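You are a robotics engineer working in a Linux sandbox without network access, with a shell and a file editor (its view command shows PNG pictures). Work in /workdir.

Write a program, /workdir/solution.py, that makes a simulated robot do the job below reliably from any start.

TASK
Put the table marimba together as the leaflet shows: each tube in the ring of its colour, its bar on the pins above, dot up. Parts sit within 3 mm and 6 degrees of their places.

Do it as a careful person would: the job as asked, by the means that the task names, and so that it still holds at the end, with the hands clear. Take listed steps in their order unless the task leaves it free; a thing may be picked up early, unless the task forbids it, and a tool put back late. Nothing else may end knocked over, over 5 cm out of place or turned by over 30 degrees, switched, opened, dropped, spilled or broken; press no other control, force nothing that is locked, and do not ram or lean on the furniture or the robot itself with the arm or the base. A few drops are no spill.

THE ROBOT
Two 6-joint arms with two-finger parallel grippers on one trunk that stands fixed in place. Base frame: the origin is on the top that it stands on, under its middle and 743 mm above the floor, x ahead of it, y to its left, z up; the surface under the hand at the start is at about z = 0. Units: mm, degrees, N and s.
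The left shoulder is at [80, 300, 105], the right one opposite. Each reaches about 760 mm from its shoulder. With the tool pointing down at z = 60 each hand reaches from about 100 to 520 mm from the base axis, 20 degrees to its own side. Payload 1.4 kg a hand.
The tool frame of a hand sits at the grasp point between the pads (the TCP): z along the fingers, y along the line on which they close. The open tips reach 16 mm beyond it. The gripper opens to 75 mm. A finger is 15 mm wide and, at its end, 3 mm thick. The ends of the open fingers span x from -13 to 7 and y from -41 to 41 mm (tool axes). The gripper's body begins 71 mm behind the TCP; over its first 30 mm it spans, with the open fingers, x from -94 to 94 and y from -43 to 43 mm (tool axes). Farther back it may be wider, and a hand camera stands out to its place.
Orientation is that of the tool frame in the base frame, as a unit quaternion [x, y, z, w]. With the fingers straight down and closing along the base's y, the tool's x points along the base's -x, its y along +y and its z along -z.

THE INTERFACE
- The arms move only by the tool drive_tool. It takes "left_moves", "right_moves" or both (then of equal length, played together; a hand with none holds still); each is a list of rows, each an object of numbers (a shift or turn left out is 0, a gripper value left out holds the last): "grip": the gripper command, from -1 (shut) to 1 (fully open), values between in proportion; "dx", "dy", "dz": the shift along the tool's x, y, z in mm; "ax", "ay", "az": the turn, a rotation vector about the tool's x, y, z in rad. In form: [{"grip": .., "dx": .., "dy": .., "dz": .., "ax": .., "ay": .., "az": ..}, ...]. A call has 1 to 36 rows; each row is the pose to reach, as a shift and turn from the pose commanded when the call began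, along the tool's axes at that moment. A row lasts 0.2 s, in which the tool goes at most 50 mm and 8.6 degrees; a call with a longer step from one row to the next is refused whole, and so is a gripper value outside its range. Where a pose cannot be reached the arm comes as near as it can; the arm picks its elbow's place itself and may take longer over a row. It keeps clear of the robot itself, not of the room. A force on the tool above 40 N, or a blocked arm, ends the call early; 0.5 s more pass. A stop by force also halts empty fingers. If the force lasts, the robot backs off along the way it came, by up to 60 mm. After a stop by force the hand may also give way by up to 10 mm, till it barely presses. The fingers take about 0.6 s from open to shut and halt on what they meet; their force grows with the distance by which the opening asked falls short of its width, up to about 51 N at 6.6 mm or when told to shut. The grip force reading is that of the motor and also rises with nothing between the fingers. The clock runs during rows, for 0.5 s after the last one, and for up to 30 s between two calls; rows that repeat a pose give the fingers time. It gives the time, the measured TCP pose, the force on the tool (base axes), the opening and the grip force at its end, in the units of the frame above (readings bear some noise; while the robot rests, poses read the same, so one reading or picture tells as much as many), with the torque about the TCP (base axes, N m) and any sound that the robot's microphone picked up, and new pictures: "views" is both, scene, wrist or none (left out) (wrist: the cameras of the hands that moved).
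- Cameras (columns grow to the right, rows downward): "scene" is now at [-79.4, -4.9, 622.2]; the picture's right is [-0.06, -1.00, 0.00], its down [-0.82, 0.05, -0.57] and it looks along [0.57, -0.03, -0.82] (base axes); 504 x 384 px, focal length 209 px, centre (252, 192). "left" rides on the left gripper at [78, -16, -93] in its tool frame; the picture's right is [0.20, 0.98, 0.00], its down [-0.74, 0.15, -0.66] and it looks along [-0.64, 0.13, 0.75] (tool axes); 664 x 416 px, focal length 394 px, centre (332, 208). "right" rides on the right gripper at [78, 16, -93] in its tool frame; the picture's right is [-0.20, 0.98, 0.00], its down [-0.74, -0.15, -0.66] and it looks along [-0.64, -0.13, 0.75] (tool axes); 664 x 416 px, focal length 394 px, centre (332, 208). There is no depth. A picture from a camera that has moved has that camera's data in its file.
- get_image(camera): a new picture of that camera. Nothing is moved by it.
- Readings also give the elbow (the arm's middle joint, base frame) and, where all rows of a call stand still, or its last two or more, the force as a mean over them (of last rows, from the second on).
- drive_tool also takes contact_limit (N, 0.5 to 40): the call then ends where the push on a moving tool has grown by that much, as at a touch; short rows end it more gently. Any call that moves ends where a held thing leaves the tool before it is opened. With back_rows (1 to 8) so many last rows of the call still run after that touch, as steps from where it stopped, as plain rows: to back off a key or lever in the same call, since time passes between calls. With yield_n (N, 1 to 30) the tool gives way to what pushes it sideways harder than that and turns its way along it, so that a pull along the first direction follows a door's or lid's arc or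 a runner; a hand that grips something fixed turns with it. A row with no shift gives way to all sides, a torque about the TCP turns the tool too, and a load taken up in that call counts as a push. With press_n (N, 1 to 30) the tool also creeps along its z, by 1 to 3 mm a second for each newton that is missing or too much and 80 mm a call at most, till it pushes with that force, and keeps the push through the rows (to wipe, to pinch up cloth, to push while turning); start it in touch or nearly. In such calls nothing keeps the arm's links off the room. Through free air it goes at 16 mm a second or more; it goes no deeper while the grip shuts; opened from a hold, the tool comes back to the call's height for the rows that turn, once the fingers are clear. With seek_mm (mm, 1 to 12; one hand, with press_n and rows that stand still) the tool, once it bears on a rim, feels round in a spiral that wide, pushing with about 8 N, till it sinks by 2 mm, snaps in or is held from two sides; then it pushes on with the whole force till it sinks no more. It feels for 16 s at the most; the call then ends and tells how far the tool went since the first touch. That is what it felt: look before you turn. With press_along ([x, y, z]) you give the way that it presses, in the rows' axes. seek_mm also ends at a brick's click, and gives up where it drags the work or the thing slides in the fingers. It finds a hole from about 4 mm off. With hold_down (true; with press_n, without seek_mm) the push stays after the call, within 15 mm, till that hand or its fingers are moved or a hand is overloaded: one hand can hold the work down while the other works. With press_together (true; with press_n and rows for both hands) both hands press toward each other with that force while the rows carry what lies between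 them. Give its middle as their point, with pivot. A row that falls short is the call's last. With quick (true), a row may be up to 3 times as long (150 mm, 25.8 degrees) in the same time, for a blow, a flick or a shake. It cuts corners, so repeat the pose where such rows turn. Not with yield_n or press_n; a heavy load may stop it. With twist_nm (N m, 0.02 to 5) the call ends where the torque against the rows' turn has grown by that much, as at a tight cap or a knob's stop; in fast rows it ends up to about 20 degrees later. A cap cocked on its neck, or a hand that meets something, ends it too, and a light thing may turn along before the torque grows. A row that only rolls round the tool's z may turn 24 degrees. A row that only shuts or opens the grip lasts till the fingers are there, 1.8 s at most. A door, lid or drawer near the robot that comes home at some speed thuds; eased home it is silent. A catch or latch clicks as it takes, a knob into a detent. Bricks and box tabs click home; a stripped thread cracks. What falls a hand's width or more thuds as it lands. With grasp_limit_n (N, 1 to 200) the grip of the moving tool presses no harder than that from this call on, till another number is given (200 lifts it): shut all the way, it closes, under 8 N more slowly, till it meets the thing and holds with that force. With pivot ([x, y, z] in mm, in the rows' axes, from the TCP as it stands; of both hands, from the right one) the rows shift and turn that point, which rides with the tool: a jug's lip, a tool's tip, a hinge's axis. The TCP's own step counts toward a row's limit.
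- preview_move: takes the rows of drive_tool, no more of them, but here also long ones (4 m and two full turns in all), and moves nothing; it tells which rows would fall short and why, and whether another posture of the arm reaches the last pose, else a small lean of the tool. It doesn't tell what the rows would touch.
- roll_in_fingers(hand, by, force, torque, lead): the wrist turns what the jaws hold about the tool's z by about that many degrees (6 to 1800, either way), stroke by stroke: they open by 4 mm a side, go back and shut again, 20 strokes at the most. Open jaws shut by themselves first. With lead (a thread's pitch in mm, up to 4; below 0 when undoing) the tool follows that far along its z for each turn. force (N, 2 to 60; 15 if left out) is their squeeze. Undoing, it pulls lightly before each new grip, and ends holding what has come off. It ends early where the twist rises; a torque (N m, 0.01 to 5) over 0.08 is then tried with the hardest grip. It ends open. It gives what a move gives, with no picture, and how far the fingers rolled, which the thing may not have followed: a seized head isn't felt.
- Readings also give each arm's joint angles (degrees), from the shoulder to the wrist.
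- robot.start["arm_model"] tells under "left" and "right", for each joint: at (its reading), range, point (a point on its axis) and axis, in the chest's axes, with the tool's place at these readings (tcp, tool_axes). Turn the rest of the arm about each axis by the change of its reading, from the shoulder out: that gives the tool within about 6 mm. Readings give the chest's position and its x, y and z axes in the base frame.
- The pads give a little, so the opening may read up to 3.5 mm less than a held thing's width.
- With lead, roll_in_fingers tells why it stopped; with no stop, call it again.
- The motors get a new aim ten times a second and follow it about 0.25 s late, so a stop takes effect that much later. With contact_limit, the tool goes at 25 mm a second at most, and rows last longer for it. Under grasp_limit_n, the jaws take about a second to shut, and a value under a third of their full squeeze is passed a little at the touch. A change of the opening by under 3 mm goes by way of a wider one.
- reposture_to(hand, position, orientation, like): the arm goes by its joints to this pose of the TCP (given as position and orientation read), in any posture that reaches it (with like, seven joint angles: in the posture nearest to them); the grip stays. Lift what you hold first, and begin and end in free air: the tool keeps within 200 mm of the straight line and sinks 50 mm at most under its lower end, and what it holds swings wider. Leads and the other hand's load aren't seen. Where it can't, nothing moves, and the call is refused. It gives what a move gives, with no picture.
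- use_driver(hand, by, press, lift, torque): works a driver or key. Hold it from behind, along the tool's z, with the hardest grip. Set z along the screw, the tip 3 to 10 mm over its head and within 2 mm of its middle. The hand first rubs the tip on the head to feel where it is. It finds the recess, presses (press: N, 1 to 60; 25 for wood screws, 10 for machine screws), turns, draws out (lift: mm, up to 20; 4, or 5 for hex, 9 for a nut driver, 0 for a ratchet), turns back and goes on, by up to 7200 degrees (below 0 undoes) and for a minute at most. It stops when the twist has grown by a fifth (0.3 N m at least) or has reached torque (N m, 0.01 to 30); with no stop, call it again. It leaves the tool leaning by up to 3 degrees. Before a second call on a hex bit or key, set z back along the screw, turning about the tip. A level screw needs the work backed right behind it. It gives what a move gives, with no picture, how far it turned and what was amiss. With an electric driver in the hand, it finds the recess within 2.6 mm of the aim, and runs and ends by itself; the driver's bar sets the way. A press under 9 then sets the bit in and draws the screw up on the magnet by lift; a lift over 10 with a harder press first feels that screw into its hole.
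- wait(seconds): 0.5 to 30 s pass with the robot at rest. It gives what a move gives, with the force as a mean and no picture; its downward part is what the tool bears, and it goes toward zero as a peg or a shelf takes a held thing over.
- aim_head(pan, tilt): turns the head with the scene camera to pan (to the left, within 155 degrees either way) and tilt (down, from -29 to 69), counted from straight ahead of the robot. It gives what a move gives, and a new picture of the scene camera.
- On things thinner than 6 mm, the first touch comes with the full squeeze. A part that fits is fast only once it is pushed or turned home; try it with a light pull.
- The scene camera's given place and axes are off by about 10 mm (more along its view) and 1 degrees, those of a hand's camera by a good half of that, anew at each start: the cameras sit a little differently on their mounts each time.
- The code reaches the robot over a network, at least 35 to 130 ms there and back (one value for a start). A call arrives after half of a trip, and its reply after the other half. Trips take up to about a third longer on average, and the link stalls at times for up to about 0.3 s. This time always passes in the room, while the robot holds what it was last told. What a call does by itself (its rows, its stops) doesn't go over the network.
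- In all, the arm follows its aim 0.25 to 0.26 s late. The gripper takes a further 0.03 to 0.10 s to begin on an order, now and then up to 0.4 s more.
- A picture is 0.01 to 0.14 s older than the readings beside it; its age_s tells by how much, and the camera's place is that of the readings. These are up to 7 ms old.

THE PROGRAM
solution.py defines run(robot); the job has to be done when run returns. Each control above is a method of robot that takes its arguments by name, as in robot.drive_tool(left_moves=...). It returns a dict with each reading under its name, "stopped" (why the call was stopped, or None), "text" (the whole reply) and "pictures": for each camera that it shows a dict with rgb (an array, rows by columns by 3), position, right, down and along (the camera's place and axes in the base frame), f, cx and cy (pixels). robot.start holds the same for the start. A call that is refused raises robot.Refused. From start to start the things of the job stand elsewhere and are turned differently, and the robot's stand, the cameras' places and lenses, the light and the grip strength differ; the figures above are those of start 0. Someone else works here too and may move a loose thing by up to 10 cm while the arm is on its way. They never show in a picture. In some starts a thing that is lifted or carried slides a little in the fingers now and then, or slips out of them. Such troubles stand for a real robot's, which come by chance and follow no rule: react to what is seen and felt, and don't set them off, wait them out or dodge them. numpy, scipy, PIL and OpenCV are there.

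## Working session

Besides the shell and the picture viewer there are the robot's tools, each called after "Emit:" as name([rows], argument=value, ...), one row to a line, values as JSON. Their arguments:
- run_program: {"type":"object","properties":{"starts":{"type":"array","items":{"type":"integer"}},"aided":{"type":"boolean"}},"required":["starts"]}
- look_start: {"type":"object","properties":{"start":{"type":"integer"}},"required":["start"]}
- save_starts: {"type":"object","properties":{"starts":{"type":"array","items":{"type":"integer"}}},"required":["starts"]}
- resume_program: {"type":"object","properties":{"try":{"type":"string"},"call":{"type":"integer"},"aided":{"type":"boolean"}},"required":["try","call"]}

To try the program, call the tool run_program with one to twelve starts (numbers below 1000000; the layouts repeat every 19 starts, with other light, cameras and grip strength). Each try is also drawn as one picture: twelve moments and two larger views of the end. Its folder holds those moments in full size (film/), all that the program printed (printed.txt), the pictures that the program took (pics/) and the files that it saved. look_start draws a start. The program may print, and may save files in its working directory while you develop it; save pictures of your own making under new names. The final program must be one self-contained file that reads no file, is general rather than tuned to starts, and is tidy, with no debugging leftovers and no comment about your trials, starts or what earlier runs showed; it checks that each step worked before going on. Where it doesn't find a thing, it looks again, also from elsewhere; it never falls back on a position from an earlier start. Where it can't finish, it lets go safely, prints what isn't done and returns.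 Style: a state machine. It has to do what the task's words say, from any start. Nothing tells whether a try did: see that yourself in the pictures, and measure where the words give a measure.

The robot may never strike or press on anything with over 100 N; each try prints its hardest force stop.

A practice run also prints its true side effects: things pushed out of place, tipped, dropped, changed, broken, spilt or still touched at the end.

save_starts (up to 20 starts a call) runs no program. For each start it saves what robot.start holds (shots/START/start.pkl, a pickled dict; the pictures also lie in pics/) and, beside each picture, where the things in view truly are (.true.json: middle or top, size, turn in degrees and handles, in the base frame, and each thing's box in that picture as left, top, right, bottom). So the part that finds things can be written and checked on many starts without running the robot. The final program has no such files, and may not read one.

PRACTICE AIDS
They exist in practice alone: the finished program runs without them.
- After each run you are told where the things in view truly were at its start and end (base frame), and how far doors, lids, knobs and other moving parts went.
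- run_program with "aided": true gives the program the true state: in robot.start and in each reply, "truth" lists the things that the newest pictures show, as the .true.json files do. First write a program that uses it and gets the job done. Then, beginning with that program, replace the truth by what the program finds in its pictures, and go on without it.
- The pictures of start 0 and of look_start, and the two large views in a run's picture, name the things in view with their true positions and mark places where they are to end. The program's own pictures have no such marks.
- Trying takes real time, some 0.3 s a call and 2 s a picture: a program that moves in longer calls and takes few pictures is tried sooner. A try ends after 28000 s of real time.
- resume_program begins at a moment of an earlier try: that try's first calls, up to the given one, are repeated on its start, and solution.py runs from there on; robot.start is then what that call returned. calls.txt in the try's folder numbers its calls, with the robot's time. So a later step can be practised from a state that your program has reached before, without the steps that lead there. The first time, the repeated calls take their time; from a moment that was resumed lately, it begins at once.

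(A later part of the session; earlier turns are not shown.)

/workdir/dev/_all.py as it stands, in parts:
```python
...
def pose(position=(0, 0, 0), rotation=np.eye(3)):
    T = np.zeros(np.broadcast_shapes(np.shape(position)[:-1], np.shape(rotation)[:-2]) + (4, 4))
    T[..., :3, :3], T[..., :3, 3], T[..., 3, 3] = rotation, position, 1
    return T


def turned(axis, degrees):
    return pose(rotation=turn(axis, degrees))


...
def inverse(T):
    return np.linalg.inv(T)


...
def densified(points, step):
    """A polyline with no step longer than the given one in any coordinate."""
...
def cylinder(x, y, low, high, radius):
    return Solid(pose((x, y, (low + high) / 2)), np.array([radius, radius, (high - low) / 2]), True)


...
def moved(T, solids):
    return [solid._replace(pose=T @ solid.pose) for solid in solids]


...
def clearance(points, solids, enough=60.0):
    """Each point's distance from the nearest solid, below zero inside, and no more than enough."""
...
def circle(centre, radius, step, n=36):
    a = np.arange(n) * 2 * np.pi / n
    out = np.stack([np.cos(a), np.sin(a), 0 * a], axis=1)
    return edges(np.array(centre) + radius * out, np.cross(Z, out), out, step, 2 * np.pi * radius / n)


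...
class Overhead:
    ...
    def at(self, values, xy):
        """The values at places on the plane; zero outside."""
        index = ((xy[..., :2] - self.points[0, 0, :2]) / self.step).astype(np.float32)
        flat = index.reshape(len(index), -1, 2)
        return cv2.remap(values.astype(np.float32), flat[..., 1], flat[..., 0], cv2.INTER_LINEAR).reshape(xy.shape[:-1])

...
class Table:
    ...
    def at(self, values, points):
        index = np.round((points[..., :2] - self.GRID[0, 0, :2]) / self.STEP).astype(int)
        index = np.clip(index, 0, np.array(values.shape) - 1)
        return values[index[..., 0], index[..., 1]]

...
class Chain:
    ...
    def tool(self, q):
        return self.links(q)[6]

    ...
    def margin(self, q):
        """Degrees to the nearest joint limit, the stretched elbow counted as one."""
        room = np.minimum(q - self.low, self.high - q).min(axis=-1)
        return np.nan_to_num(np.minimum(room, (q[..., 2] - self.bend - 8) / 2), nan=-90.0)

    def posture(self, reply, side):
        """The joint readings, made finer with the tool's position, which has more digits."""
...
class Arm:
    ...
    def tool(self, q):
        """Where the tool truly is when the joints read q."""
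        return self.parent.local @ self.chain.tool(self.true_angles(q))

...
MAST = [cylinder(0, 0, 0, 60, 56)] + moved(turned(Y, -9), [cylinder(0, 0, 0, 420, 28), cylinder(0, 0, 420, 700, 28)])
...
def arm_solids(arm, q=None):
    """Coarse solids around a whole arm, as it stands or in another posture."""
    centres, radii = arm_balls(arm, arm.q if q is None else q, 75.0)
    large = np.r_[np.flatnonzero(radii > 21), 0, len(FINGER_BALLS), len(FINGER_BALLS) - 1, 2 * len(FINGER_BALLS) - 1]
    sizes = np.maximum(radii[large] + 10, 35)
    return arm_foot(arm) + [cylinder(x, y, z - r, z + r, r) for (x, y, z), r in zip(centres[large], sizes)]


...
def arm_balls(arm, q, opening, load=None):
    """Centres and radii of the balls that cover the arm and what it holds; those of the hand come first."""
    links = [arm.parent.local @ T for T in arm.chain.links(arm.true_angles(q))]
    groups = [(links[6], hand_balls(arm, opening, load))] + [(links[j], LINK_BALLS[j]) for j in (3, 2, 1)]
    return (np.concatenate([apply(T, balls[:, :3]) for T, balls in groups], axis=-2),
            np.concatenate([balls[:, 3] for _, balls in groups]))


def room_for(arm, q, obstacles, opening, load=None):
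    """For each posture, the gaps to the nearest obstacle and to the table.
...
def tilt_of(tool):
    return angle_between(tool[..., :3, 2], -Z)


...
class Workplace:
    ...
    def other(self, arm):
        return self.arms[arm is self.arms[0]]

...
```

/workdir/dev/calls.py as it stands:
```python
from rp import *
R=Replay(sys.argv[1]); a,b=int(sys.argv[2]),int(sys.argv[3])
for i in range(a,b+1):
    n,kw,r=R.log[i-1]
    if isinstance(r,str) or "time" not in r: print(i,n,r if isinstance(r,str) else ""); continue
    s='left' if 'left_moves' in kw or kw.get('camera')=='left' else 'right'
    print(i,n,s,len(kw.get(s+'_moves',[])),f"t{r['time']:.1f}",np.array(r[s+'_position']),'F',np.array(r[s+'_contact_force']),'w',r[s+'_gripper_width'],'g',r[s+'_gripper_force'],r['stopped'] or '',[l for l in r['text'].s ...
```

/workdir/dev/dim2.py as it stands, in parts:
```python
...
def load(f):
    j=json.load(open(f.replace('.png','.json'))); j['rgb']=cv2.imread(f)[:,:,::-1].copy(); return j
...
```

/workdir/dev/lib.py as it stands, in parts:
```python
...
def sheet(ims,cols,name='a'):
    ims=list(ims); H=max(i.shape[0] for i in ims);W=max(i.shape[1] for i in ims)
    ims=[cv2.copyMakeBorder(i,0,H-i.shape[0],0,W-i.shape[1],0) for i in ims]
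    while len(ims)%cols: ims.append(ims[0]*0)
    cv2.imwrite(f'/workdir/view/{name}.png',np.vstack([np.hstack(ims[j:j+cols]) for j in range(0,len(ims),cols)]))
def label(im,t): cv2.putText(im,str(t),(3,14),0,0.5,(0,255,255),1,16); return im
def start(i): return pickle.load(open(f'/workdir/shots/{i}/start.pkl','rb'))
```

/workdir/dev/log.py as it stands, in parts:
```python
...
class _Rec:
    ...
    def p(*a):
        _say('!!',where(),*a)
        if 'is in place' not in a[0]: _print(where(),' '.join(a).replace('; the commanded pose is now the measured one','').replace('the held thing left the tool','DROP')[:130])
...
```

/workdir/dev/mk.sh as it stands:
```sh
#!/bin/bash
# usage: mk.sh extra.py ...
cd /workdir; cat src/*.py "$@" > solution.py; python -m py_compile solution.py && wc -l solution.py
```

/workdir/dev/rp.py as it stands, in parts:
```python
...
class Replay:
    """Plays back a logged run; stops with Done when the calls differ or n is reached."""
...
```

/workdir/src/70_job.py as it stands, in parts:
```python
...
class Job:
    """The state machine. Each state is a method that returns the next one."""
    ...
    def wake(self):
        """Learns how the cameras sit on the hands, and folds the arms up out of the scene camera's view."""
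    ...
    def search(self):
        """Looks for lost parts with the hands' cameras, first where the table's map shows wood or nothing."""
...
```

Emit:
run_program(starts=[15,17], aided=true)

```text
start 15: the program ran to its end; ended at 800 s after 302 calls; force stops 0; side effects: none; picture: runs/030_start15/film.png
truly, at the start (base frame, mm): marimba frame middle [260.0, -42.0, 81.0], turned -44.0 degrees; red-collared tube middle [173.0, 200.0, 53.0], turned -57.0 degrees; red-dotted bar middle [400.0, -547.0, 8.0], turned -55.0 degrees; orange-collared tube middle [163.0, -512.0, 47.0], turned -130.0 degrees; orange-dotted bar middle [442.0, 234.0, 8.0], turned -103.0 degrees; yellow-collared tube middle [252.0, 228.0, 40.0], turned 75.0 degrees; yellow-dotted bar middle [253.0, -343.0, 8.0], turned -89.0 degrees; green-collared tube middle [305.0, 400.0, 35.0], turned -22.0 degrees; green-dotted bar middle [493.0, -217.0, 8.0], turned 13.0 degrees; blue-dotted bar middle [324.0, 511.0, 8.0], turned -143.0 degrees; beeswax tin lid middle [660.0, -240.0, 27.0], turned -90.0 degrees; leaflet middle [682.0, 219.0, 133.0], turned -93.0 degrees; beeswax tin middle [660.0, -240.0, 15.0], turned -90.0 degrees; marimba mallet middle [640.0, -420.0, 11.0], turned -86.0 degrees
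truly, at the end (base frame, mm): marimba frame middle [260.0, -42.0, 81.0], turned -44.0 degrees; red-dotted bar middle [180.0, 37.0, 149.0], turned -44.0 degrees; orange-dotted bar middle [220.0, -2.0, 149.0], turned 136.0 degrees; yellow-dotted bar middle [260.0, -40.0, 149.0], turned -44.0 degrees; green-dotted bar middle [300.0, -81.0, 149.0], turned 136.0 degrees; blue-dotted bar middle [340.0, -120.0, 149.0], turned 136.0 degrees
[92 271s] fetch: the green tube is not where it was
[302 800s] The marimba is put together.

start 17: the program ran to its end; ended at 484 s after 130 calls; force stops 0; side effects: none; picture: runs/030_start17/film.png
truly, at the start (base frame, mm): marimba frame middle [391.0, 192.0, 81.0], turned -127.0 degrees; red-collared tube middle [728.0, 461.0, 53.0], turned 108.0 degrees; red-dotted bar middle [117.0, 120.0, 8.0], turned 55.0 degrees; orange-collared tube middle [121.0, -121.0, 47.0], turned -32.0 degrees; orange-dotted bar middle [528.0, 370.0, 8.0], turned -129.0 degrees; yellow-collared tube middle [534.0, 508.0, 40.0], turned -49.0 degrees; yellow-dotted bar middle [315.0, -115.0, 8.0], turned 179.0 degrees; green-collared tube middle [342.0, 411.0, 35.0], turned 74.0 degrees; green-dotted bar middle [233.0, 322.0, 8.0], turned -40.0 degrees; blue-collared tube middle [-91.0, -60.0, 31.0], turned 111.0 degrees; blue-dotted bar middle [428.0, 563.0, 8.0], turned 2.0 degrees; beeswax tin lid middle [438.0, -212.0, 27.0], turned -135.0 degrees; beeswax tin middle [438.0, -212.0, 15.0], turned -135.0 degrees; marimba mallet middle [297.0, -326.0, 11.0], turned -131.0 degrees; marimba mallet middle [262.0, -361.0, 11.0], turned -140.0 degrees
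truly, at the end (base frame, mm): marimba frame middle [391.0, 192.0, 81.0], turned -127.0 degrees; red-collared tube middle [459.0, 282.0, 85.0], turned 51.0 degrees; red-dotted bar middle [117.0, 120.0, 8.0], turned 55.0 degrees; orange-collared tube middle [425.0, 236.0, 91.0], turned 32.0 degrees; orange-dotted bar middle [528.0, 370.0, 8.0], turned -129.0 degrees; yellow-collared tube middle [391.0, 191.0, 99.0], turned -128.0 degrees; yellow-dotted bar middle [315.0, -115.0, 8.0], turned 179.0 degrees; green-collared tube middle [358.0, 148.0, 103.0], turned 21.0 degrees; green-dotted bar middle [233.0, 322.0, 8.0], turned -40.0 degrees; blue-collared tube middle [-91.0, -60.0, 31.0], turned 111.0 degrees; blue-dotted bar middle [428.0, 563.0, 8.0], turned 2.0 degrees; marimba mallet middle [262.0, -361.0, 11.0], turned -140.0 degrees; marimba mallet middle [297.0, -326.0, 11.0], turned -131.0 degrees; beeswax tin lid middle [438.0, -212.0, 27.0], turned -135.0 degrees; beeswax tin middle [438.0, -212.0, 15.0], turned -135.0 degrees
slid yellow tube 3mm 1deg True
[119 381s] fetch: the left arm has no place to look from
[130 484s] fetch: the fingers do not get around the blue tube
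[130 484s] survey: the left arm has no clear way
[130 484s] survey: the left arm has no clear way
[130 484s] survey: the left arm has no clear way
[130 484s] survey: the left arm has no clear way
[130 484s] survey: the left arm has no clear way
[130 484s] survey: the left arm has no clear way
[130 484s] survey: the left arm has no clear way
[130 484s] survey: the left arm has no clear way
[130 484s] survey: the left arm has no clear way
[130 484s] survey: the left arm has no clear way
[130 484s] survey: the left arm has no clear way
[130 484s] survey: the left arm has no clear way
[130 484s] survey: the left arm has no clear way
[130 484s] survey: the left arm has no clear way
[130 484s] survey: the left arm has no clear way
[130 484s] survey: the left arm has no clear way
[130 484s] survey: the left arm has no clear way
[130 484s] survey: the left arm has no clear way
[130 484s] survey: the left arm has no clear way
[130 484s] giving up: the left arm has no clear way
[130 484s] giving up: the left arm has no clear way
[130 484s] giving up: the left arm has no clear way
[130 484s] Not in place: blue tube, red bar, orange bar, yellow bar, green bar, blue bar
```

View /workdir/runs/030_start17/film.png

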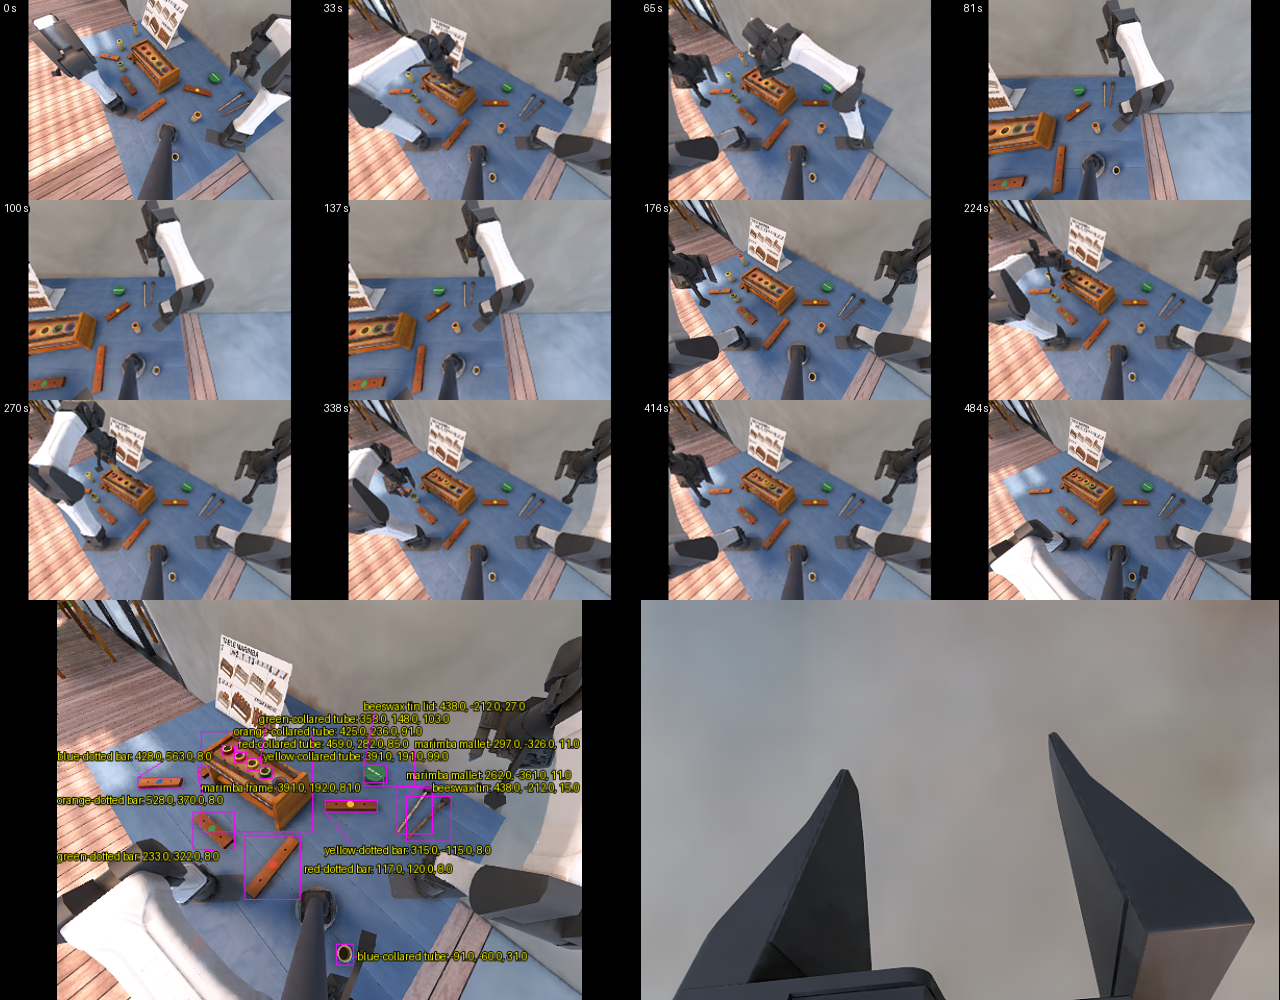

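```bash
cd /workdir; grep -n -A45 "119 381s\] fetch" runs/030_start17/trace.txt | cut -c1-160 | head -60; cd dev; python calls.py 030_start17 119 131; grep -n "FOUND\|search" ../runs/030_start17/trace.txt ../runs/030_start15/trace.txt | cut -c12-130
```

```text
112:[119 381s] fetch blue tube left cost 7.8 pitch 20 seat
113-      cpu 65
114:!! [119 381s] fetch: the left arm has no place to look from
115-[119 381s] recover
116-[119 381s] survey
117-     [121 415s] track frame True q 0.66 s 82 err [ 0.9  7.6 -0.2] yaw -0.2
118-[121 415s] choose
119-[121 415s] fetch blue tube left cost 7.8 pitch 20 seat
120-     [123 456s] track frame None  err [ 0.9  7.6 -0.2] yaw -0.2
121-     [124 478s] track blue tube True q 1.00 s 87 err [1.9 2.8 0.1]
122-     [129 483s] track blue tube True q 1.00 s 92 err [1.6 4.  0.1]
123-      cpu 66
124-!! [130 484s] fetch: the fingers do not get around the blue tube
125-[130 484s] recover
126-[130 484s] survey
127-!! [130 484s] survey: the left arm has no clear way
128-[130 484s] recover
129-[130 484s] survey
130-      cpu 22
131-!! [130 484s] survey: the left arm has no clear way
132-[130 484s] recover
133-[130 484s] survey
134-      cpu 21
135-!! [130 484s] survey: the left arm has no clear way
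136-[130 484s] recover
137-[130 484s] survey
138-      cpu 21
139-!! [130 484s] survey: the left arm has no clear way
140-[130 484s] recover
141-[130 484s] survey
142-      cpu 17
143-!! [130 484s] survey: the left arm has no clear way
144-[130 484s] recover
145-[130 484s] survey
146-      cpu 22
147-!! [130 484s] survey: the left arm has no clear way
148-[130 484s] recover
149-[130 484s] survey
150-      cpu 21
151-!! [130 484s] survey: the left arm has no clear way
152-[130 484s] recover
153-[130 484s] survey
154-      cpu 21
155-!! [130 484s] survey: the left arm has no clear way
156-[130 484s] recover
157-[130 484s] survey
158-      cpu 20
159-!! [130 484s] survey: the left arm has no clear way
119 drive_tool left 5 t380.9 [336.8 153.1 197.7] F [-0.6 -0.8 -0.7] w 46.0 g 0.0  
120 drive_tool left 12 t413.9 [245.3 386.8 279.7] F [ 0.6 -0.2  1. ] w 46.0 g 0.0  
121 aim_head right 0 t415.0 [ 246.9 -387.8  283.9] F [-0.6  0.7  0.3] w 75.0 g 0.0  
122 drive_tool left 36 t453.0 [ 71.1  68.9 507.8] F [ 0.8 -0.8 -1.1] w 75.1 g 0.1  
123 drive_tool left 21 t455.9 [-125.    48.3  461. ] F [0.  0.  0.7] w 75.1 g 0.0  
124 drive_tool left 34 t477.8 [-145.   -78.1  166.8] F [ 0.5  1.6 -1.1] w 50.0 g 0.0  
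125 drive_tool left 7 t478.9 [-145.1  -78.5  166.9] F [0.4 0.8 0. ] w 50.0 g 0.1  
126 drive_tool left 6 t480.1 [-145.7  -77.   159.8] F [0.  0.2 0.4] w 50.0 g 0.2  
127 drive_tool left 6 t481.4 [-143.5  -73.9  150.3] F [-0.7 -1.7  0.3] w 50.0 g 0.1  
128 drive_tool left 6 t482.6 [-143.7  -72.7  146.1] F [-0.6 -0.1  0.4] w 50.0 g 0.1  
129 get_image 
130 drive_tool left 8 t484.0 [-146.3  -72.9  145.2] F [ 0.4  0.2 -0.8] w 50.0 g 0.1  
_start17/trace.txt:3:     [3 12s] FOUND frame q 0.61 s 84 err [ 6.3 16.6 -0. ] yaw 0.3
_start17/trace.txt:6:     [4 16s] FOUND yellow tube q 0.88 s 49 err [ 0.9 12.2 -0.5]
_start17/trace.txt:8:     [5 23s] FOUND red bar q 0.93 s 32 err [ 4.1  7.9 -0.5] yaw 0.6
_start17/trace.txt:11:     [9 48s] FOUND green tube q 0.99 s 39 err [ 1.9  7.  -0. ]
_start17/trace.txt:12:     [9 48s] FOUND blue bar q 0.99 s 29 err [ 3.2  7.2 -0.5] yaw -0.5
_start17/trace.txt:18:[14 76s] search
_start17/trace.txt:24:     [21 111s] FOUND orange bar q 1.00 s 45 err [ 2.5  7.4 -0.5] yaw -0.4
_start17/trace.txt:25:     [21 111s] FOUND green bar q 0.76 s 85 err [ 1.   7.2 -0.5] yaw 0.4
_start17/trace.txt:27:     [22 121s] FOUND orange tube q 1.00 s 77 err [-0.2  4.   0.1]
_start17/trace.txt:30:     [25 141s] FOUND yellow bar q 0.83 s 77 err [ 2.6  3.  -0.5] yaw -0.1
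_start17/trace.txt:34:     [27 155s] FOUND red tube q 1.00 s 72 err [0.3 9.9 0. ]
_start17/trace.txt:36:     [29 167s] FOUND blue tube q 0.89 s 38 err [-0.7  1.7  0. ]
_start15/trace.txt:3:     [3 10s] FOUND frame q 0.79 s 130 err [-5.   6.9  0. ] yaw 0.7
_start15/trace.txt:6:     [4 16s] FOUND yellow bar q 1.00 s 70 err [-5.1  0.7 -0.5] yaw 0.4
_start15/trace.txt:8:     [5 21s] FOUND orange bar q 1.00 s 46 err [-5.7  2.3 -0.5] yaw 0.3
_start15/trace.txt:11:     [9 48s] FOUND red tube q 0.95 s 45 err [-6.8  2.3 -0. ]
_start15/trace.txt:12:     [9 48s] FOUND yellow tube q 0.81 s 25 err [-5.6  3.  -0.5]
_start15/trace.txt:18:[13 71s] search
_start15/trace.txt:20:     [16 82s] FOUND green bar q 1.00 s 107 err [-11.   -2.1  -0.4] yaw -0.4
_start15/trace.txt:22:     [18 95s] FOUND green tube q 1.00 s 58 err [-9.4  2.9  0. ]
_start15/trace.txt:23:     [18 95s] FOUND blue bar q 0.93 s 74 err [-9.8  2.5 -0.5] yaw -0.5
_start15/trace.txt:27:     [21 111s] FOUND orange tube q 0.99 s 88 err [-16.2  -3.    0.1]
_start15/trace.txt:28:     [21 111s] FOUND blue tube q 1.00 s 40 err [-13.6  -3.4   0. ]
_start15/trace.txt:29:     [21 111s] FOUND red bar q 1.00 s 104 err [-14.6  -4.8  -0.4] yaw -0.2
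_start15/trace.txt:90:[94 275s] search
_start15/trace.txt:93:     [97 285s] FOUND green tube q 1.00 s 26 err [-7.4  0.6  1.9]Traceback (most recent call last):
  File "/workdir/dev/calls.py", line 4, in <module>
    n,kw,r=R.log[i-1]
           ~~~~~^^^^^
IndexError: list index out of range
```

```bash
cd /workdir/dev; cat > t7.py <<'E'
from rp import *
R=Replay(sys.argv[1])
for i in range(int(sys.argv[2]),int(sys.argv[3])):
    n,kw,r=R.log[i-1]
    t=r if isinstance(r,str) else r['text']
    print(i,n,t[:int(sys.argv[4])].replace('\n',' | '))
    if not isinstance(r,str): print('    ',r.get('left_joint angles'),r.get('left_elbow'))
E
python t7.py 030_start17 124 131 420; grep -n "HAND_BALLS\|LINK_BALLS\|FINGER_BALLS" -A3 ../src/30_models.py | head -40
```

```text
124 drive_tool time: 477.8 | left_position: [-145.0, -78.1, 166.8] | left_orientation: [0.931, -0.299, 0.079, 0.194] | left_contact_force: [0.5, 1.6, -1.1] | left_moment: [-0.01, 0.0, 0.03] | left_gripper_width: 50.0 | left_gripper_force: 0.0 | left_joint angles: [130.6, 18.6, 0.0, 80.2, 63.6, 106.8, -87.7] | left_elbow: [-9.0, 222.6, 353.6] | left hand out of reach, approached as far as the arm can: row 30 (row 30: the arm would meet the robot's bo
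     [130.6, 18.6, 0.0, 80.2, 63.6, 106.8, -87.7] [-9.0, 222.6, 353.6]
125 drive_tool time: 478.9 | left_position: [-145.1, -78.5, 166.9] | left_orientation: [0.931, -0.299, 0.079, 0.195] | left_contact_force: [0.4, 0.8, 0.0] | left_moment: [0.01, 0.0, 0.04] | left_gripper_width: 50.0 | left_gripper_force: 0.1 | left_joint angles: [130.5, 18.6, 0.0, 80.2, 63.5, 106.8, -87.7] | left_elbow: [-9.0, 222.6, 353.6] | left hand out of reach, approached as far as the arm can: row 1 (row 1: the arm would meet the robot's body; 
     [130.5, 18.6, 0.0, 80.2, 63.5, 106.8, -87.7] [-9.0, 222.6, 353.6]
126 drive_tool time: 480.1 | left_position: [-145.7, -77.0, 159.8] | left_orientation: [0.93, -0.306, 0.075, 0.188] | left_contact_force: [0.0, 0.2, 0.4] | left_moment: [0.01, -0.02, 0.01] | left_gripper_width: 50.0 | left_gripper_force: 0.2 | left_joint angles: [130.4, 18.6, 0.0, 81.3, 62.8, 105.9, -88.4] | left_elbow: [-9.0, 222.6, 353.6] | left hand out of reach, approached as far as the arm can: row 3 (row 3: the arm would meet the robot's body;
     [130.4, 18.6, 0.0, 81.3, 62.8, 105.9, -88.4] [-9.0, 222.6, 353.6]
127 drive_tool time: 481.4 | left_position: [-143.5, -73.9, 150.3] | left_orientation: [0.932, -0.31, 0.072, 0.175] | left_contact_force: [-0.7, -1.7, 0.3] | left_moment: [-0.01, 0.0, 0.05] | left_gripper_width: 50.0 | left_gripper_force: 0.1 | left_joint angles: [130.1, 18.6, 0.0, 83.0, 62.4, 105.0, -88.8] | left_elbow: [-6.7, 222.5, 354.1] | left hand out of reach, approached as far as the arm can: row 3 (row 3: the arm would meet the robot's body
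     [130.1, 18.6, 0.0, 83.0, 62.4, 105.0, -88.8] [-6.7, 222.5, 354.1]
128 drive_tool time: 482.6 | left_position: [-143.7, -72.7, 146.1] | left_orientation: [0.932, -0.313, 0.07, 0.171] | left_contact_force: [-0.6, -0.1, 0.4] | left_moment: [-0.01, 0.02, 0.0] | left_gripper_width: 50.0 | left_gripper_force: 0.1 | left_joint angles: [130.1, 18.7, 0.0, 83.5, 62.2, 104.5, -89.0] | left_elbow: [-6.7, 222.5, 354.1] | left hand out of reach, approached as far as the arm can: row 3 (row 3: the arm would meet the robot's body
     [130.1, 18.7, 0.0, 83.5, 62.2, 104.5, -89.0] [-6.7, 222.5, 354.1]
129 get_image taken
     None None
130 drive_tool time: 484.0 | left_position: [-146.3, -72.9, 145.2] | left_orientation: [0.935, -0.306, 0.064, 0.171] | left_contact_force: [0.4, 0.2, -0.8] | left_moment: [-0.03, -0.02, 0.01] | left_gripper_width: 50.0 | left_gripper_force: 0.1 | left_joint angles: [130.2, 19.1, 0.0, 83.0, 62.1, 104.0, -87.9] | left_elbow: [-9.6, 219.4, 354.7] | left hand out of reach, approached as far as the arm can: row 2 (row 2: the arm would meet the robot's bo
     [130.2, 19.1, 0.0, 83.0, 62.1, 104.0, -87.9] [-9.6, 219.4, 354.7]
131:FINGER_BALLS = np.array([[4.5, 1.5, 13.5, 2.5], [-3, 1.5, 13.5, 2.5], [3, 2.5, 2, 4], [-12, 2.5, 1, 4], [2, 4, -12, 5],
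132-                         [-25, 4, -14, 5], [-1, 9, -32, 9], [-42, 8, -35, 9], [0, 20, -57, 11], [-30, 15, -55, 14],
133-                         [-62, 15, -54, 14], [-91, 6, -57, 9], [-91, 22, -57, 9]])
134:HAND_BALLS = np.array([[x, y, -80, 20] for x in (-78, -44, -8) for y in (-26, 26)]
135-                      + [[-44, 0, -110, 32], [-44, 0, -150, 34], [-78, 0, -107, 21], [10, -5, -116, 11],
136-                         [48, -10, -109, 11], [86, -17, -101, 22]], float)
137:LINK_BALLS = {1: np.array([[0, 0, z, 45] for z in (130, 200, 264)], float),
138-              2: np.array([[-25, 0, z, 48] for z in (60, 125, 190)], float),
139-              3: np.array([[0, 0, 0, 45], [0, 0, 74, 38], [-50, 0, 74, 42]], float)}
```

```bash
cd /workdir/dev; cat e10.py | head -50; cat > t8.py <<'E'
from rp import *
R=Replay('030_start17'); job=Job(R); arm=job.work.arms[0]
print(R.log[123][2]['text'][330:1200])
for i in (124,126,127,128,130):
    r=R.log[i-1][2]; q=arm.chain.posture(r,'left')
    c,rad=arm_balls(arm,q,50.)
    for name,S in zip(('foot','low','high'),MAST):
        g=clearance(c,[S],200.)-rad; k=g.argmin(); print(i,name,k,len(rad),c[k].round(),rad[k],g[k].round(1),end=' | ')
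    print()
print(R.start['chest position'],R.start['pictures']['scene']['position'])
E
python t8.py
```

```text
import pickle
def run(robot):
    job=Job(robot); job.wake(); w=job.work; D=[]
    L,R=w.arms
    def probe(arm,x,y,yaw,grip,tilt=20):
        cur=arm.chain.tool(arm.aim); rows=[]
        R0=pose((x,y,0))@turned(unit(np.cross(np.array([x,y,0.])-arm.chain.foot*[1,1,0],Z)),tilt)@turned(Z,yaw)@turned(Y,180)
        for z in np.r_[110,np.arange(106,9,-3)]:
            step=inverse(cur)@pose(z*Z)@R0
            v=np.r_[step[:3,3],Rotation.from_matrix(step[:3,:3]).as_rotvec()]
            rows.append({**dict(zip(("dx","dy","dz","ax","ay","az"),v.tolist())),'grip':grip})
        try: t=robot.preview_move(**{arm.side+'_moves':rows})['text']
        except robot.Refused as e: t='REF '+str(e)
        D.append((arm.side,x,y,yaw,grip,tilt,t))
    T=flat_pose(200,-60,150,-45)@turned(Y,180)
    q=L.chain.solve(T); L.drive([L.PARKED+[60,0,0,0,0,0],q],opening=50)
    for yaw in (0,-90):
        for x in range(40,221,20):
            for y in range(-240,-119,20): probe(L,x,y,yaw,0.33)
    for g in (-1,1):
        for y in range(-220,-119,10): probe(L,80,y,0,g)
    L.set_opening(10)
    for y in range(-220,-119,10): probe(L,80,y,0,-0.75)
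    L.drive([L.PARKED+[60,0,0,0,0,0],L.PARKED])
    T=flat_pose(240,-160,150,45)@turned(Y,180)
    q=R.chain.solve(T); R.drive([q],opening=50)
    for yaw in (0,90):
        for x in range(40,221,20):
            for y in range(-240,-99,20): probe(R,x,y,yaw,0.33,0)
    pickle.dump(D,open('prev.pkl','wb'))
reach, approached as far as the arm can: row 30 (row 30: the arm would meet the robot's body; short by 8.0 mm and 1.0 degrees)
right_position: [246.8, -388.1, 283.5]
right_orientation: [0.208, 0.914, -0.079, 0.339]
right_contact_force: [0.4, -0.2, -0.5]
right_moment: [0.0, 0.01, 0.03]
right_gripper_width: 75.0
right_gripper_force: 0.0
right_joint angles: [-24.7, -30.0, 0.0, 94.2, 74.9, 90.9, 0.6]
right_elbow: [-39.3, -253.0, 334.9]
left joints allow a turn about the tool's z of: [20.0, 0.0]
chest position: [0.1, -0.0, 105.0]
chest axes: [[1.0, 0.0, 0.0], [0.0, 1.0, 0.0], [0.0, 0.0, 1.0]]
head pan, tilt: [-0.1, 55.1]
124 foot 13 47 [-125.  -66.  147.] 2.5 119.8 | 124 low 37 47 [-69. -69. 276.] 22.0 23.6 | 124 high 43 47 [-129.   79.  397.] 48.0 27.1 | 
126 foot 13 47 [-126.  -65.  141.] 2.5 115.2 | 126 low 37 47 [-69. -71. 269.] 22.0 25.7 | 126 high 43 47 [-129.   78.  393.] 48.0 27.0 | 
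127 foot 13 47 [-123.  -62.  131.] 2.5 106.2 | 127 low 43 47 [-129.   76.  388.] 48.0 25.0 | 127 high 43 47 [-129.   76.  388.] 48.0 27.0 | 
128 foot 13 47 [-124.  -60.  127.] 2.5 103.3 | 128 low 43 47 [-129.   75.  385.] 48.0 25.0 | 128 high 43 47 [-129.   75.  385.] 48.0 27.5 | 
130 foot 13 47 [-127.  -60.  126.] 2.5 104.7 | 130 low 43 47 [-131.   74.  385.] 48.0 25.2 | 130 high 43 47 [-131.   74.  385.] 48.0 27.7 | 
[0.1, -0.0, 105.0] [-94.2  20.4 610.8]
```

```bash
cd /workdir/dev; cat > e11.py <<'E'

import pickle
def run(robot):
    job=Job(robot); job.wake(); w=job.work; D=[]; rng=np.random.default_rng(1)
    def gap(arm,q):
        c,r=arm_balls(arm,q,50.); return (clearance(c,MAST,200.)-r).min(axis=-1)
    for arm in w.arms:
        q=rng.uniform((30,-30,25,0,50,-115),(170,80,150,86,130,115),(60000,6)); T=arm.chain.tool(q)
        q=q[(tilt_of(T)<55)&(T[:,2,3]>30)&(T[:,2,3]<420)]; g=gap(arm,q); q=q[(g>-3)&(g<4)]
        n=0
        for goal in q:
            dirs=rng.normal(size=(12,6))*(1,1,1,0.5,0.5,1); dirs/=np.abs(dirs).max(axis=1,keepdims=True)
            line=goal+dirs[:,None]*np.arange(0,25,0.5)[:,None]; g=gap(arm,line)
            ok=(g.max(axis=1)>62)&(arm.chain.margin(line).min(axis=1)>2)
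            if not ok.any(): continue
            k=ok.argmax(); pre=line[k,(g[k]>62).argmax()]
            best=None
            for _ in range(30):
                fold=np.r_[pre[0],arm.PARKED[1]-rng.uniform(0,40),rng.uniform(60,120),pre[3:]]
                path=[arm.q,pre] if _==0 else [arm.q,np.r_[arm.q[0],fold[1:]],fold,pre]
                d=densified(np.array(path),3.)
                gaps,h=room_for(arm,d,MAST+arm_solids(w.other(arm),arm.PARKED),50.)
                if gap(arm,d).min()>55 and gaps.min()>15 and h.min()>10: best=d; break
            if best is None: continue
            qs=np.r_[best[np.linspace(0,len(best)-1,17).astype(int)[1:]],np.linspace(pre,goal,21)[1:]]
            rows=[]
            for step in inverse(arm.chain.tool(arm.aim))@arm.chain.tool(qs):
                v=np.r_[step[:3,3],Rotation.from_matrix(step[:3,:3]).as_rotvec()]
                rows.append({**dict(zip(("dx","dy","dz","ax","ay","az"),v.tolist())),'grip':0.33})
            try: t=robot.preview_move(**{arm.side+'_moves':rows})['text']
            except robot.Refused as e: t='REF '+str(e)
            D.append((arm.side,qs,t)); n+=1
            if n>=150: break
    pickle.dump((robot.start,D),open('prev.pkl','wb')); print(len(D))
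E
cd ..; dev/mk.sh dev/e11.py
```

```text
2291 solution.py
```

Emit:
run_program(starts=[2], aided=true)

```text
start 2: the program ran to its end; ended at 219 s after 302 calls; force stops 0; side effects: none; picture: runs/031_start2/film.png
truly, at the start (base frame, mm): marimba frame middle [336.0, -14.0, 81.0], turned -89.0 degrees; red-collared tube middle [205.0, 0.0, 53.0], turned -118.0 degrees; red-dotted bar middle [117.0, -102.0, 8.0], turned -20.0 degrees; orange-collared tube middle [252.0, -574.0, 47.0], turned -155.0 degrees; orange-dotted bar middle [393.0, 202.0, 8.0], turned 94.0 degrees; yellow-collared tube middle [367.0, 266.0, 40.0], turned 55.0 degrees; yellow-dotted bar middle [344.0, -408.0, 8.0], turned 14.0 degrees; green-collared tube middle [196.0, 261.0, 35.0], turned 130.0 degrees; green-dotted bar middle [482.0, -271.0, 8.0], turned -131.0 degrees; blue-dotted bar middle [323.0, 469.0, 8.0], turned 50.0 degrees; leaflet middle [632.0, 389.0, 133.0], turned -90.0 degrees; beeswax tin lid middle [660.0, -240.0, 27.0], turned -90.0 degrees; beeswax tin middle [660.0, -240.0, 15.0], turned -90.0 degrees; marimba mallet middle [640.0, -420.0, 11.0], turned -86.0 degrees; marimba mallet middle [640.0, -470.0, 11.0], turned -95.0 degrees
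truly, at the end (base frame, mm): marimba frame middle [336.0, -14.0, 81.0], turned -89.0 degrees; red-collared tube middle [205.0, 0.0, 53.0], turned -118.0 degrees; red-dotted bar middle [117.0, -102.0, 8.0], turned -20.0 degrees; orange-collared tube middle [252.0, -574.0, 47.0], turned -155.0 degrees; orange-dotted bar middle [393.0, 202.0, 8.0], turned 94.0 degrees; yellow-collared tube middle [367.0, 266.0, 40.0], turned 55.0 degrees; yellow-dotted bar middle [344.0, -408.0, 8.0], turned 14.0 degrees; green-collared tube middle [196.0, 261.0, 35.0], turned 130.0 degrees; green-dotted bar middle [482.0, -271.0, 8.0], turned -131.0 degrees; blue-collared tube middle [256.0, -439.0, 31.0], turned 123.0 degrees; blue-dotted bar middle [323.0, 469.0, 8.0], turned 50.0 degrees; leaflet middle [632.0, 389.0, 133.0], turned -90.0 degrees
300
```

```bash
cd /workdir/dev; cat > t9.py <<'E'
from lib import *
import re,collections
st,D=pickle.load(open('/workdir/runs/031_start2/prev.pkl','rb'))
for d in D[:3]: print(d[2][:500].replace('\n',' | '))
class R: start=st
job=Job(R); arms={a.side:a for a in job.work.arms}
out=[]
for side,qs,t in D:
    m=re.search(r'[Rr]ows? (\d+)',t)
    if 'body' not in t or not m: out.append(None); continue
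    k=int(m.group(1))-1; arm=arms[side]
    c,r=arm_balls(arm,qs[k],50.); g=np.array([clearance(c,[S],200.)-r for S in MAST]); i,j=np.unravel_index(g.argmin(),g.shape)
    out.append((k,i,j,g.min(),c[j]*[1,arm.chain.sign,1]))
print(sum(o is None for o in out),collections.Counter(t[:50] for (s,q,t),o in zip(D,out) if o is None).most_common(4))
o=[x for x in out if x and x[0]>=16]; print(len(o), [ (x[0],round(x[3])) for x in out if x and x[0]<16][:30])
for j in sorted(set(x[2] for x in o)):
    g=np.array([x[3] for x in o if x[2]==j]); print(j,len(g),np.percentile(g,[0,25,50,75,100]).round())
for z in range(0,600,50):
    g=np.array([x[3] for x in o if z<=x[4][2]<z+50])
    if len(g): print('z',z,len(g),np.percentile(g,[0,25,50,75,100]).round())
E
python t9.py
```

```text
left hand would fall short: row 32, 33, 34, 35, 36 (row 32: the arm would meet the robot's body; short by 5.0 mm and 1.0 degrees; no clear posture reaches the last pose from here; it does with the tool turned by [-3.0, -10.0, 10.0] degrees about the base axes)
left hand would fall short: row 25, 26, 27, 28, 29, 30, 31, 32, 33, 34, 35, 36 (row 25: the arm would meet the robot's body; short by 8.0 mm and 1.0 degrees; no clear posture reaches the last pose from here; it does with the tool turned by [-7.0, -12.0, 6.0] degrees about the base axes)
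every row is in reach
244 [('every row is in reach', 140), ('left hand would fall short: row 16, 17, 18, 19, 20', 4), ('right hand would fall short: row 15 (row 15: joint', 4), ('right hand would fall short: row 16 (row 16: joint', 4)]
56 []
1 3 [-8. -3.  1. 12. 24.]
3 1 [6. 6. 6. 6. 6.]
6 1 [-11. -11. -11. -11. -11.]
11 1 [-1. -1. -1. -1. -1.]
12 5 [ 0.  1.  3. 10. 18.]
13 4 [-1. -1.  2.  8. 19.]
14 2 [ 5.  7.  8. 10. 11.]
20 1 [-26. -26. -26. -26. -26.]
21 3 [-2. -2. -1.  0.  1.]
24 3 [ 3. 10. 17. 18. 19.]
25 3 [-3.  1.  6.  8. 11.]
26 3 [ 1.  6. 12. 18. 23.]
27 1 [21. 21. 21. 21. 21.]
37 6 [-23. -16.  -5.   0.   8.]
38 4 [11. 16. 18. 19. 23.]
39 1 [22. 22. 22. 22. 22.]
40 2 [14. 19. 24. 29. 34.]
42 4 [ 4.  6. 16. 28. 33.]
43 8 [14. 18. 22. 27. 31.]
z 0 3 [-1.  2.  4.  5.  5.]
z 50 12 [-1.  1.  6. 13. 24.]
z 100 6 [-10.  -0.   1.   3.  11.]
z 150 4 [-23. -20. -10.   1.  12.]
z 200 3 [-1.  9. 19. 20. 21.]
z 250 3 [-3.  7. 18. 24. 30.]
z 300 7 [-0.  7. 11. 16. 22.]
z 350 9 [-8.  6. 18. 26. 33.]
z 400 4 [-26.   6.  21.  27.  31.]
z 450 5 [-11.  18.  23.  23.  34.]
```

```bash
cd /workdir/dev; cat > t10.py <<'E'
from lib import *
import re,collections
st,D=pickle.load(open('/workdir/runs/031_start2/prev.pkl','rb'))
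class R: start=st
job=Job(R); arms={a.side:a for a in job.work.arms}
print(collections.Counter(re.sub(r'[\d.\-]+','',t.split('(')[1][:45]) if '(' in t else t[:30] for s,q,t in D))
ok=[];bad=[]
for side,qs,t in D:
    arm=arms[side]; m=re.search(r'\(row (\d+): ([^;]*); short by ([\d.]+)',t)
    if t.startswith('every'): good=qs[14:35]
    else:
        k=int(m.group(1))-1; good=qs[14:max(k-3,14)]
        if "robot's body" in m.group(2): bad.append(arm_balls(arm,qs[k],50.))
    if len(good): ok.append(arm_balls(arm,good,50.))
pickle.dump((ok,bad),open('/tmp/guard.pkl','wb'))
C=np.concatenate([c.reshape(-1,3) for c,r in ok]); Rr=np.concatenate([np.tile(r,len(c)) for c,r in ok])
ims=[]
for z in range(30,560,75):
    im=np.full((400,400,3),255,np.uint8)
    def px(p): return (int(200-p[1]),int(160-p[0]))
    sel=np.abs(C[:,2]-z)<Rr+15
    for c,r in zip(C[sel],Rr[sel]):
        d=max(abs(c[2]-z)-15,0); cv2.circle(im,px(c),int(np.sqrt(r*r-d*d)),(200,230,200),-1)
    for c,r in bad:
        g=clearance(c,MAST,200.)-r; j=g.argmin()
        if abs(c[j,2]-z)<38: cv2.circle(im,px(c[j]),int(r[j]),(0,0,255),1)
    cv2.circle(im,px((-z*np.tan(np.radians(9)),0)),56 if z<60 else 28,(255,0,0),1); cv2.circle(im,px((0,0)),2,(0,0,0),-1)
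    ims.append(label(im,z))
sheet(ims,4)
E
python t10.py
```

```text
Counter({'every row is in reach': 140, 'row : joint  at its end ': 67, "row : the arm would meet the robot's body; ": 56, 'row : the arm would meet the other arm; sho': 15, "row : the arm can't take that pose from this": 14, 'row : joint ,  at its end ': 4, "row : the arm can't take that pose from thi": 3, 'row : the arm is stretched; short by  m': 1})
```

View /workdir/view/a.png

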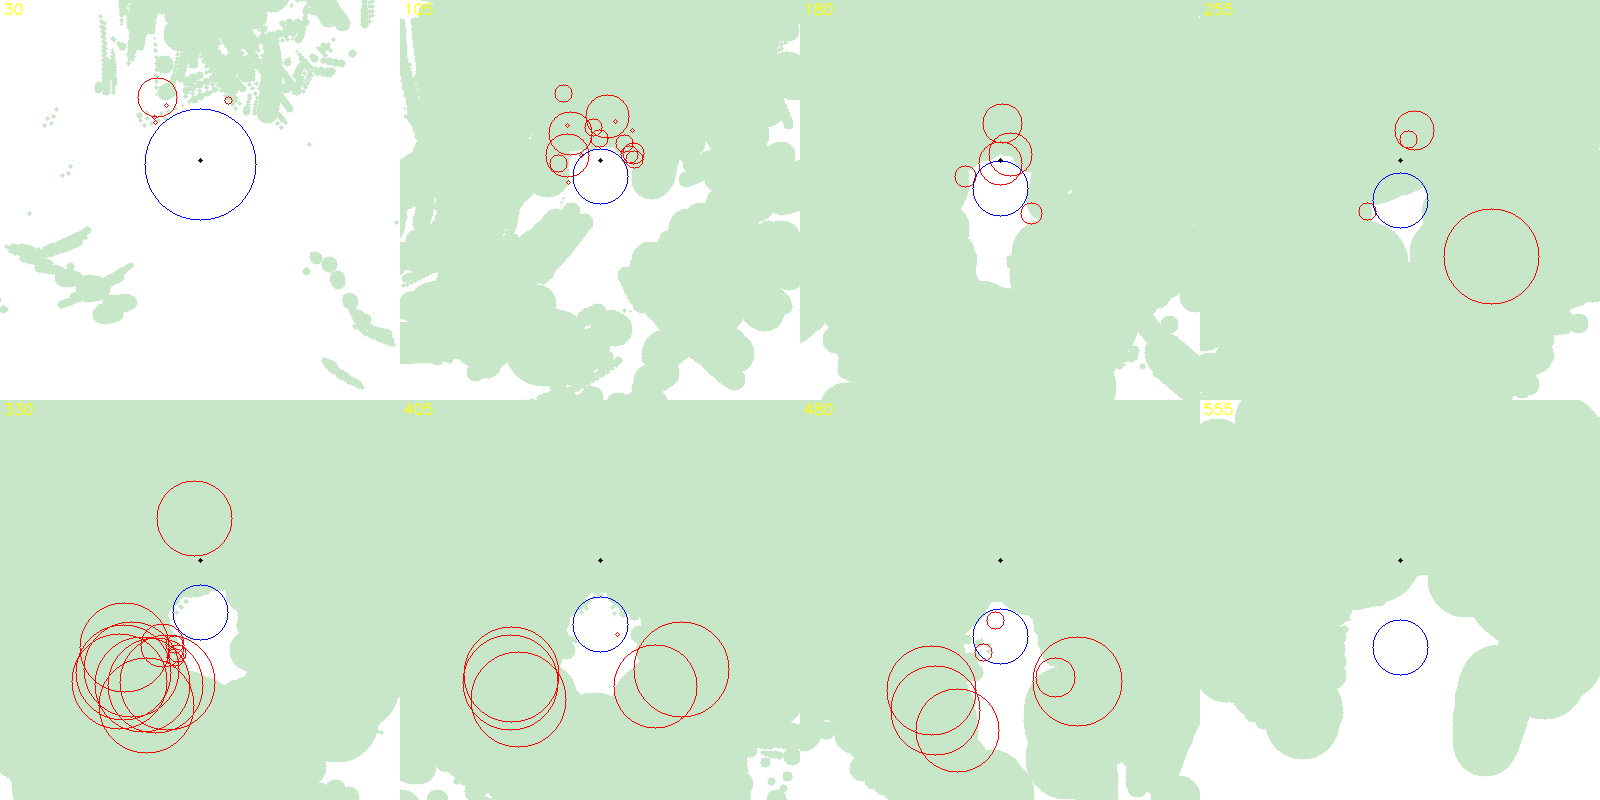

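```bash
cd /workdir/dev; cat > t11.py <<'E'
from lib import *
from scipy.optimize import minimize
ok,bad=pickle.load(open('/tmp/guard.pkl','rb'))
OK=np.concatenate([c for c,r in ok]); r=ok[0][1]; B=np.array([c for c,_ in bad])
def M(p): return [cylinder(0,0,0,p[3],p[4])]+moved(pose(p[0]*X)@turned(Y,-p[1]),[cylinder(0,0,0,700,p[2])])
def gaps(C,p): return (clearance(C,M(p),200.)-r).min(axis=-1)
own=np.concatenate([[i]*len(c) for i,(c,_) in enumerate(ok)])
def okmin(p):
    g=gaps(OK,p); out=np.full(len(ok),1e9); np.minimum.at(out,own,g); return out
def f(p): return np.maximum(-okmin(p),0).sum()+3*np.maximum(gaps(B,p),0).sum()
best=None
for p0 in ([0,13,28,60,56],[10,15,35,80,56],[-5,11,30,100,60]):
    res=minimize(f,p0,method='Nelder-Mead',options=dict(maxfev=500,initial_simplex=np.array(p0)+np.r_[[np.zeros(5)],np.diag([6,2,5,15,5])])); print(res.x,res.fun)
    if best is None or res.fun<best.fun: best=res
for p in (best.x,[0,9,28,60,56],[0,13,28,60,56],[0,13,28,75,56]):
    print(p,'ok',np.percentile(okmin(p),[0,2,10,25]).round(),'bad',np.sort(gaps(B,p)).round())
E
python t11.py
```

```text
[29.44 18.55 26.86 75.52 61.43] 627.002904492769
[29.5  18.55 26.87 75.59 61.43] 627.0073412457494
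[38.75 19.65 27.23 71.15 61.43] 628.7886875246303
[29.44 18.55 26.86 75.52 61.43] ok [-13.  -9.  -3.   4.] bad [-26. -20. -18. -18. -17. -14. -13. -13. -12. -11. -11. -11. -10.  -9.  -9.  -9.  -8.  -8.  -7.  -6.  -6.  -6.  -6.  -5.  -5.  -5.  -5.  -4.  -4.  -3.  -3.  -3.  -3.  -3.  -2.  -2.  -2.  -2.  -2.
  -1.  -0.  -0.  -0.   0.   0.   0.   0.   4.   4.   6.   6.   8.  23.  28.  32.  39.]
[0, 9, 28, 60, 56] ok [-23. -13.   0.   2.] bad [-26. -23. -18. -11. -10.  -8.  -3.  -2.  -1.  -1.  -1.  -1.  -0.   0.   1.   1.   1.   1.   1.   3.   3.   4.   4.   5.   6.   6.   6.   8.  10.  11.  11.  11.  12.  14.  14.  17.  17.  18.  18.
  18.  18.  19.  19.  19.  21.  22.  23.  23.  24.  25.  26.  26.  30.  31.  33.  34.]
[0, 13, 28, 60, 56] ok [-13.  -7.   2.   8.] bad [-26. -16. -14. -14. -12. -12.  -9.  -9.  -9.  -8.  -8.  -6.  -5.  -4.  -4.  -3.  -3.  -3.  -3.  -1.  -0.   0.   1.   1.   1.   1.   2.   3.   3.   3.   3.   4.   4.   4.   5.   5.   6.   6.   6.
   6.   7.   8.   9.  11.  11.  12.  13.  17.  18.  19.  19.  21.  24.  34.  37.  42.]
[0, 13, 28, 75, 56] ok [-13.  -8.  -2.   7.] bad [-26. -16. -14. -14. -12. -12.  -9.  -9.  -9.  -8.  -8.  -6.  -5.  -4.  -4.  -4.  -3.  -3.  -3.  -3.  -3.  -3.  -3.  -2.  -1.  -1.  -0.  -0.   0.   1.   1.   1.   1.   2.   3.   3.   4.   4.   4.
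   4.   4.   5.   5.   6.   6.   9.   9.  10.  11.  11.  13.  19.  21.  34.  37.  42.]
```

```bash
cd /workdir/dev; cat > t11.py <<'E'
from lib import *
ok,bad=pickle.load(open('/tmp/guard.pkl','rb'))
OK=np.concatenate([c for c,r in ok]); r=ok[0][1]; B=np.array([c for c,_ in bad])
def M(p): return [cylinder(0,0,0,p[3],p[4])]+moved(pose(p[0]*X)@turned(Y,-p[1]),[cylinder(0,0,0,700,p[2])])
p=[29.44,18.55,26.86,75.52,61.43]
for c in B:
    g=clearance(c,M(p),200.)-r
    if g.min()>3: print(g.min().round(),[(j,c[j].round().tolist(),r[j],g[j].round()) for j in np.argsort(g)[:2]], 'top',c[:,2].max().round())
E
python t11.py; ls ../runs/030_start17/pics | tail -8
```

```text
6.0 [(np.int64(25), [29.0, 16.0, 124.0], np.float64(9.0), np.float64(6.0)), (np.int64(26), [37.0, -2.0, 151.0], np.float64(20.0), np.float64(8.0))] top 374.0
6.0 [(np.int64(24), [67.0, 37.0, 76.0], np.float64(9.0), np.float64(6.0)), (np.int64(26), [66.0, 49.0, 100.0], np.float64(20.0), np.float64(12.0))] top 357.0
4.0 [(np.int64(1), [-23.0, 31.0, 122.0], np.float64(2.5), np.float64(4.0)), (np.int64(0), [-17.0, 34.0, 126.0], np.float64(2.5), np.float64(5.0))] top 367.0
4.0 [(np.int64(13), [39.0, -15.0, 82.0], np.float64(2.5), np.float64(4.0)), (np.int64(14), [35.0, -20.0, 87.0], np.float64(2.5), np.float64(9.0))] top 379.0
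23.0 [(np.int64(43), [-97.0, -91.0, 267.0], np.float64(48.0), np.float64(23.0)), (np.int64(38), [-118.0, -63.0, 210.0], np.float64(45.0), np.float64(24.0))] top 359.0
32.0 [(np.int64(27), [30.0, -14.0, 243.0], np.float64(20.0), np.float64(32.0)), (np.int64(24), [27.0, 8.0, 228.0], np.float64(9.0), np.float64(35.0))] top 365.0
8.0 [(np.int64(1), [30.0, -33.0, 86.0], np.float64(2.5), np.float64(8.0)), (np.int64(0), [25.0, -39.0, 87.0], np.float64(2.5), np.float64(9.0))] top 376.0
28.0 [(np.int64(24), [20.0, -8.0, 227.0], np.float64(9.0), np.float64(28.0)), (np.int64(25), [20.0, 3.0, 238.0], np.float64(9.0), np.float64(31.0))] top 370.0
39.0 [(np.int64(26), [16.0, 62.0, 229.0], np.float64(20.0), np.float64(39.0)), (np.int64(34), [14.0, 56.0, 265.0], np.float64(21.0), np.float64(41.0))] top 388.0
151_scene.json
151_scene.png
154_left.json
154_left.png
155_left.json
155_left.png
161_left.json
161_left.png
```

```bash
cd /workdir/dev; python - <<'E'
from lib import *
d='/workdir/runs/030_start17/pics/'
fs=sorted(glob.glob(d+'*.png')); print([os.path.basename(f) for f in fs[14:30]])
sel=[f for f in fs if os.path.basename(f)[:3] in('154','155')]+[f for f in fs if 'scene' not in f][19:23]
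sheet([label(cv2.imread(f),os.path.basename(f)) for f in sel],3)
E
```

```text
['028_left.png', '032_left.png', '033_left.png', '035_left.png', '039_left.png', '042_left.png', '045_left.png', '047_scene.png', '048_left.png', '049_left.png', '052_left.png', '059_left.png', '060_left.png', '061_left.png', '065_left.png', '076_left.png']
```

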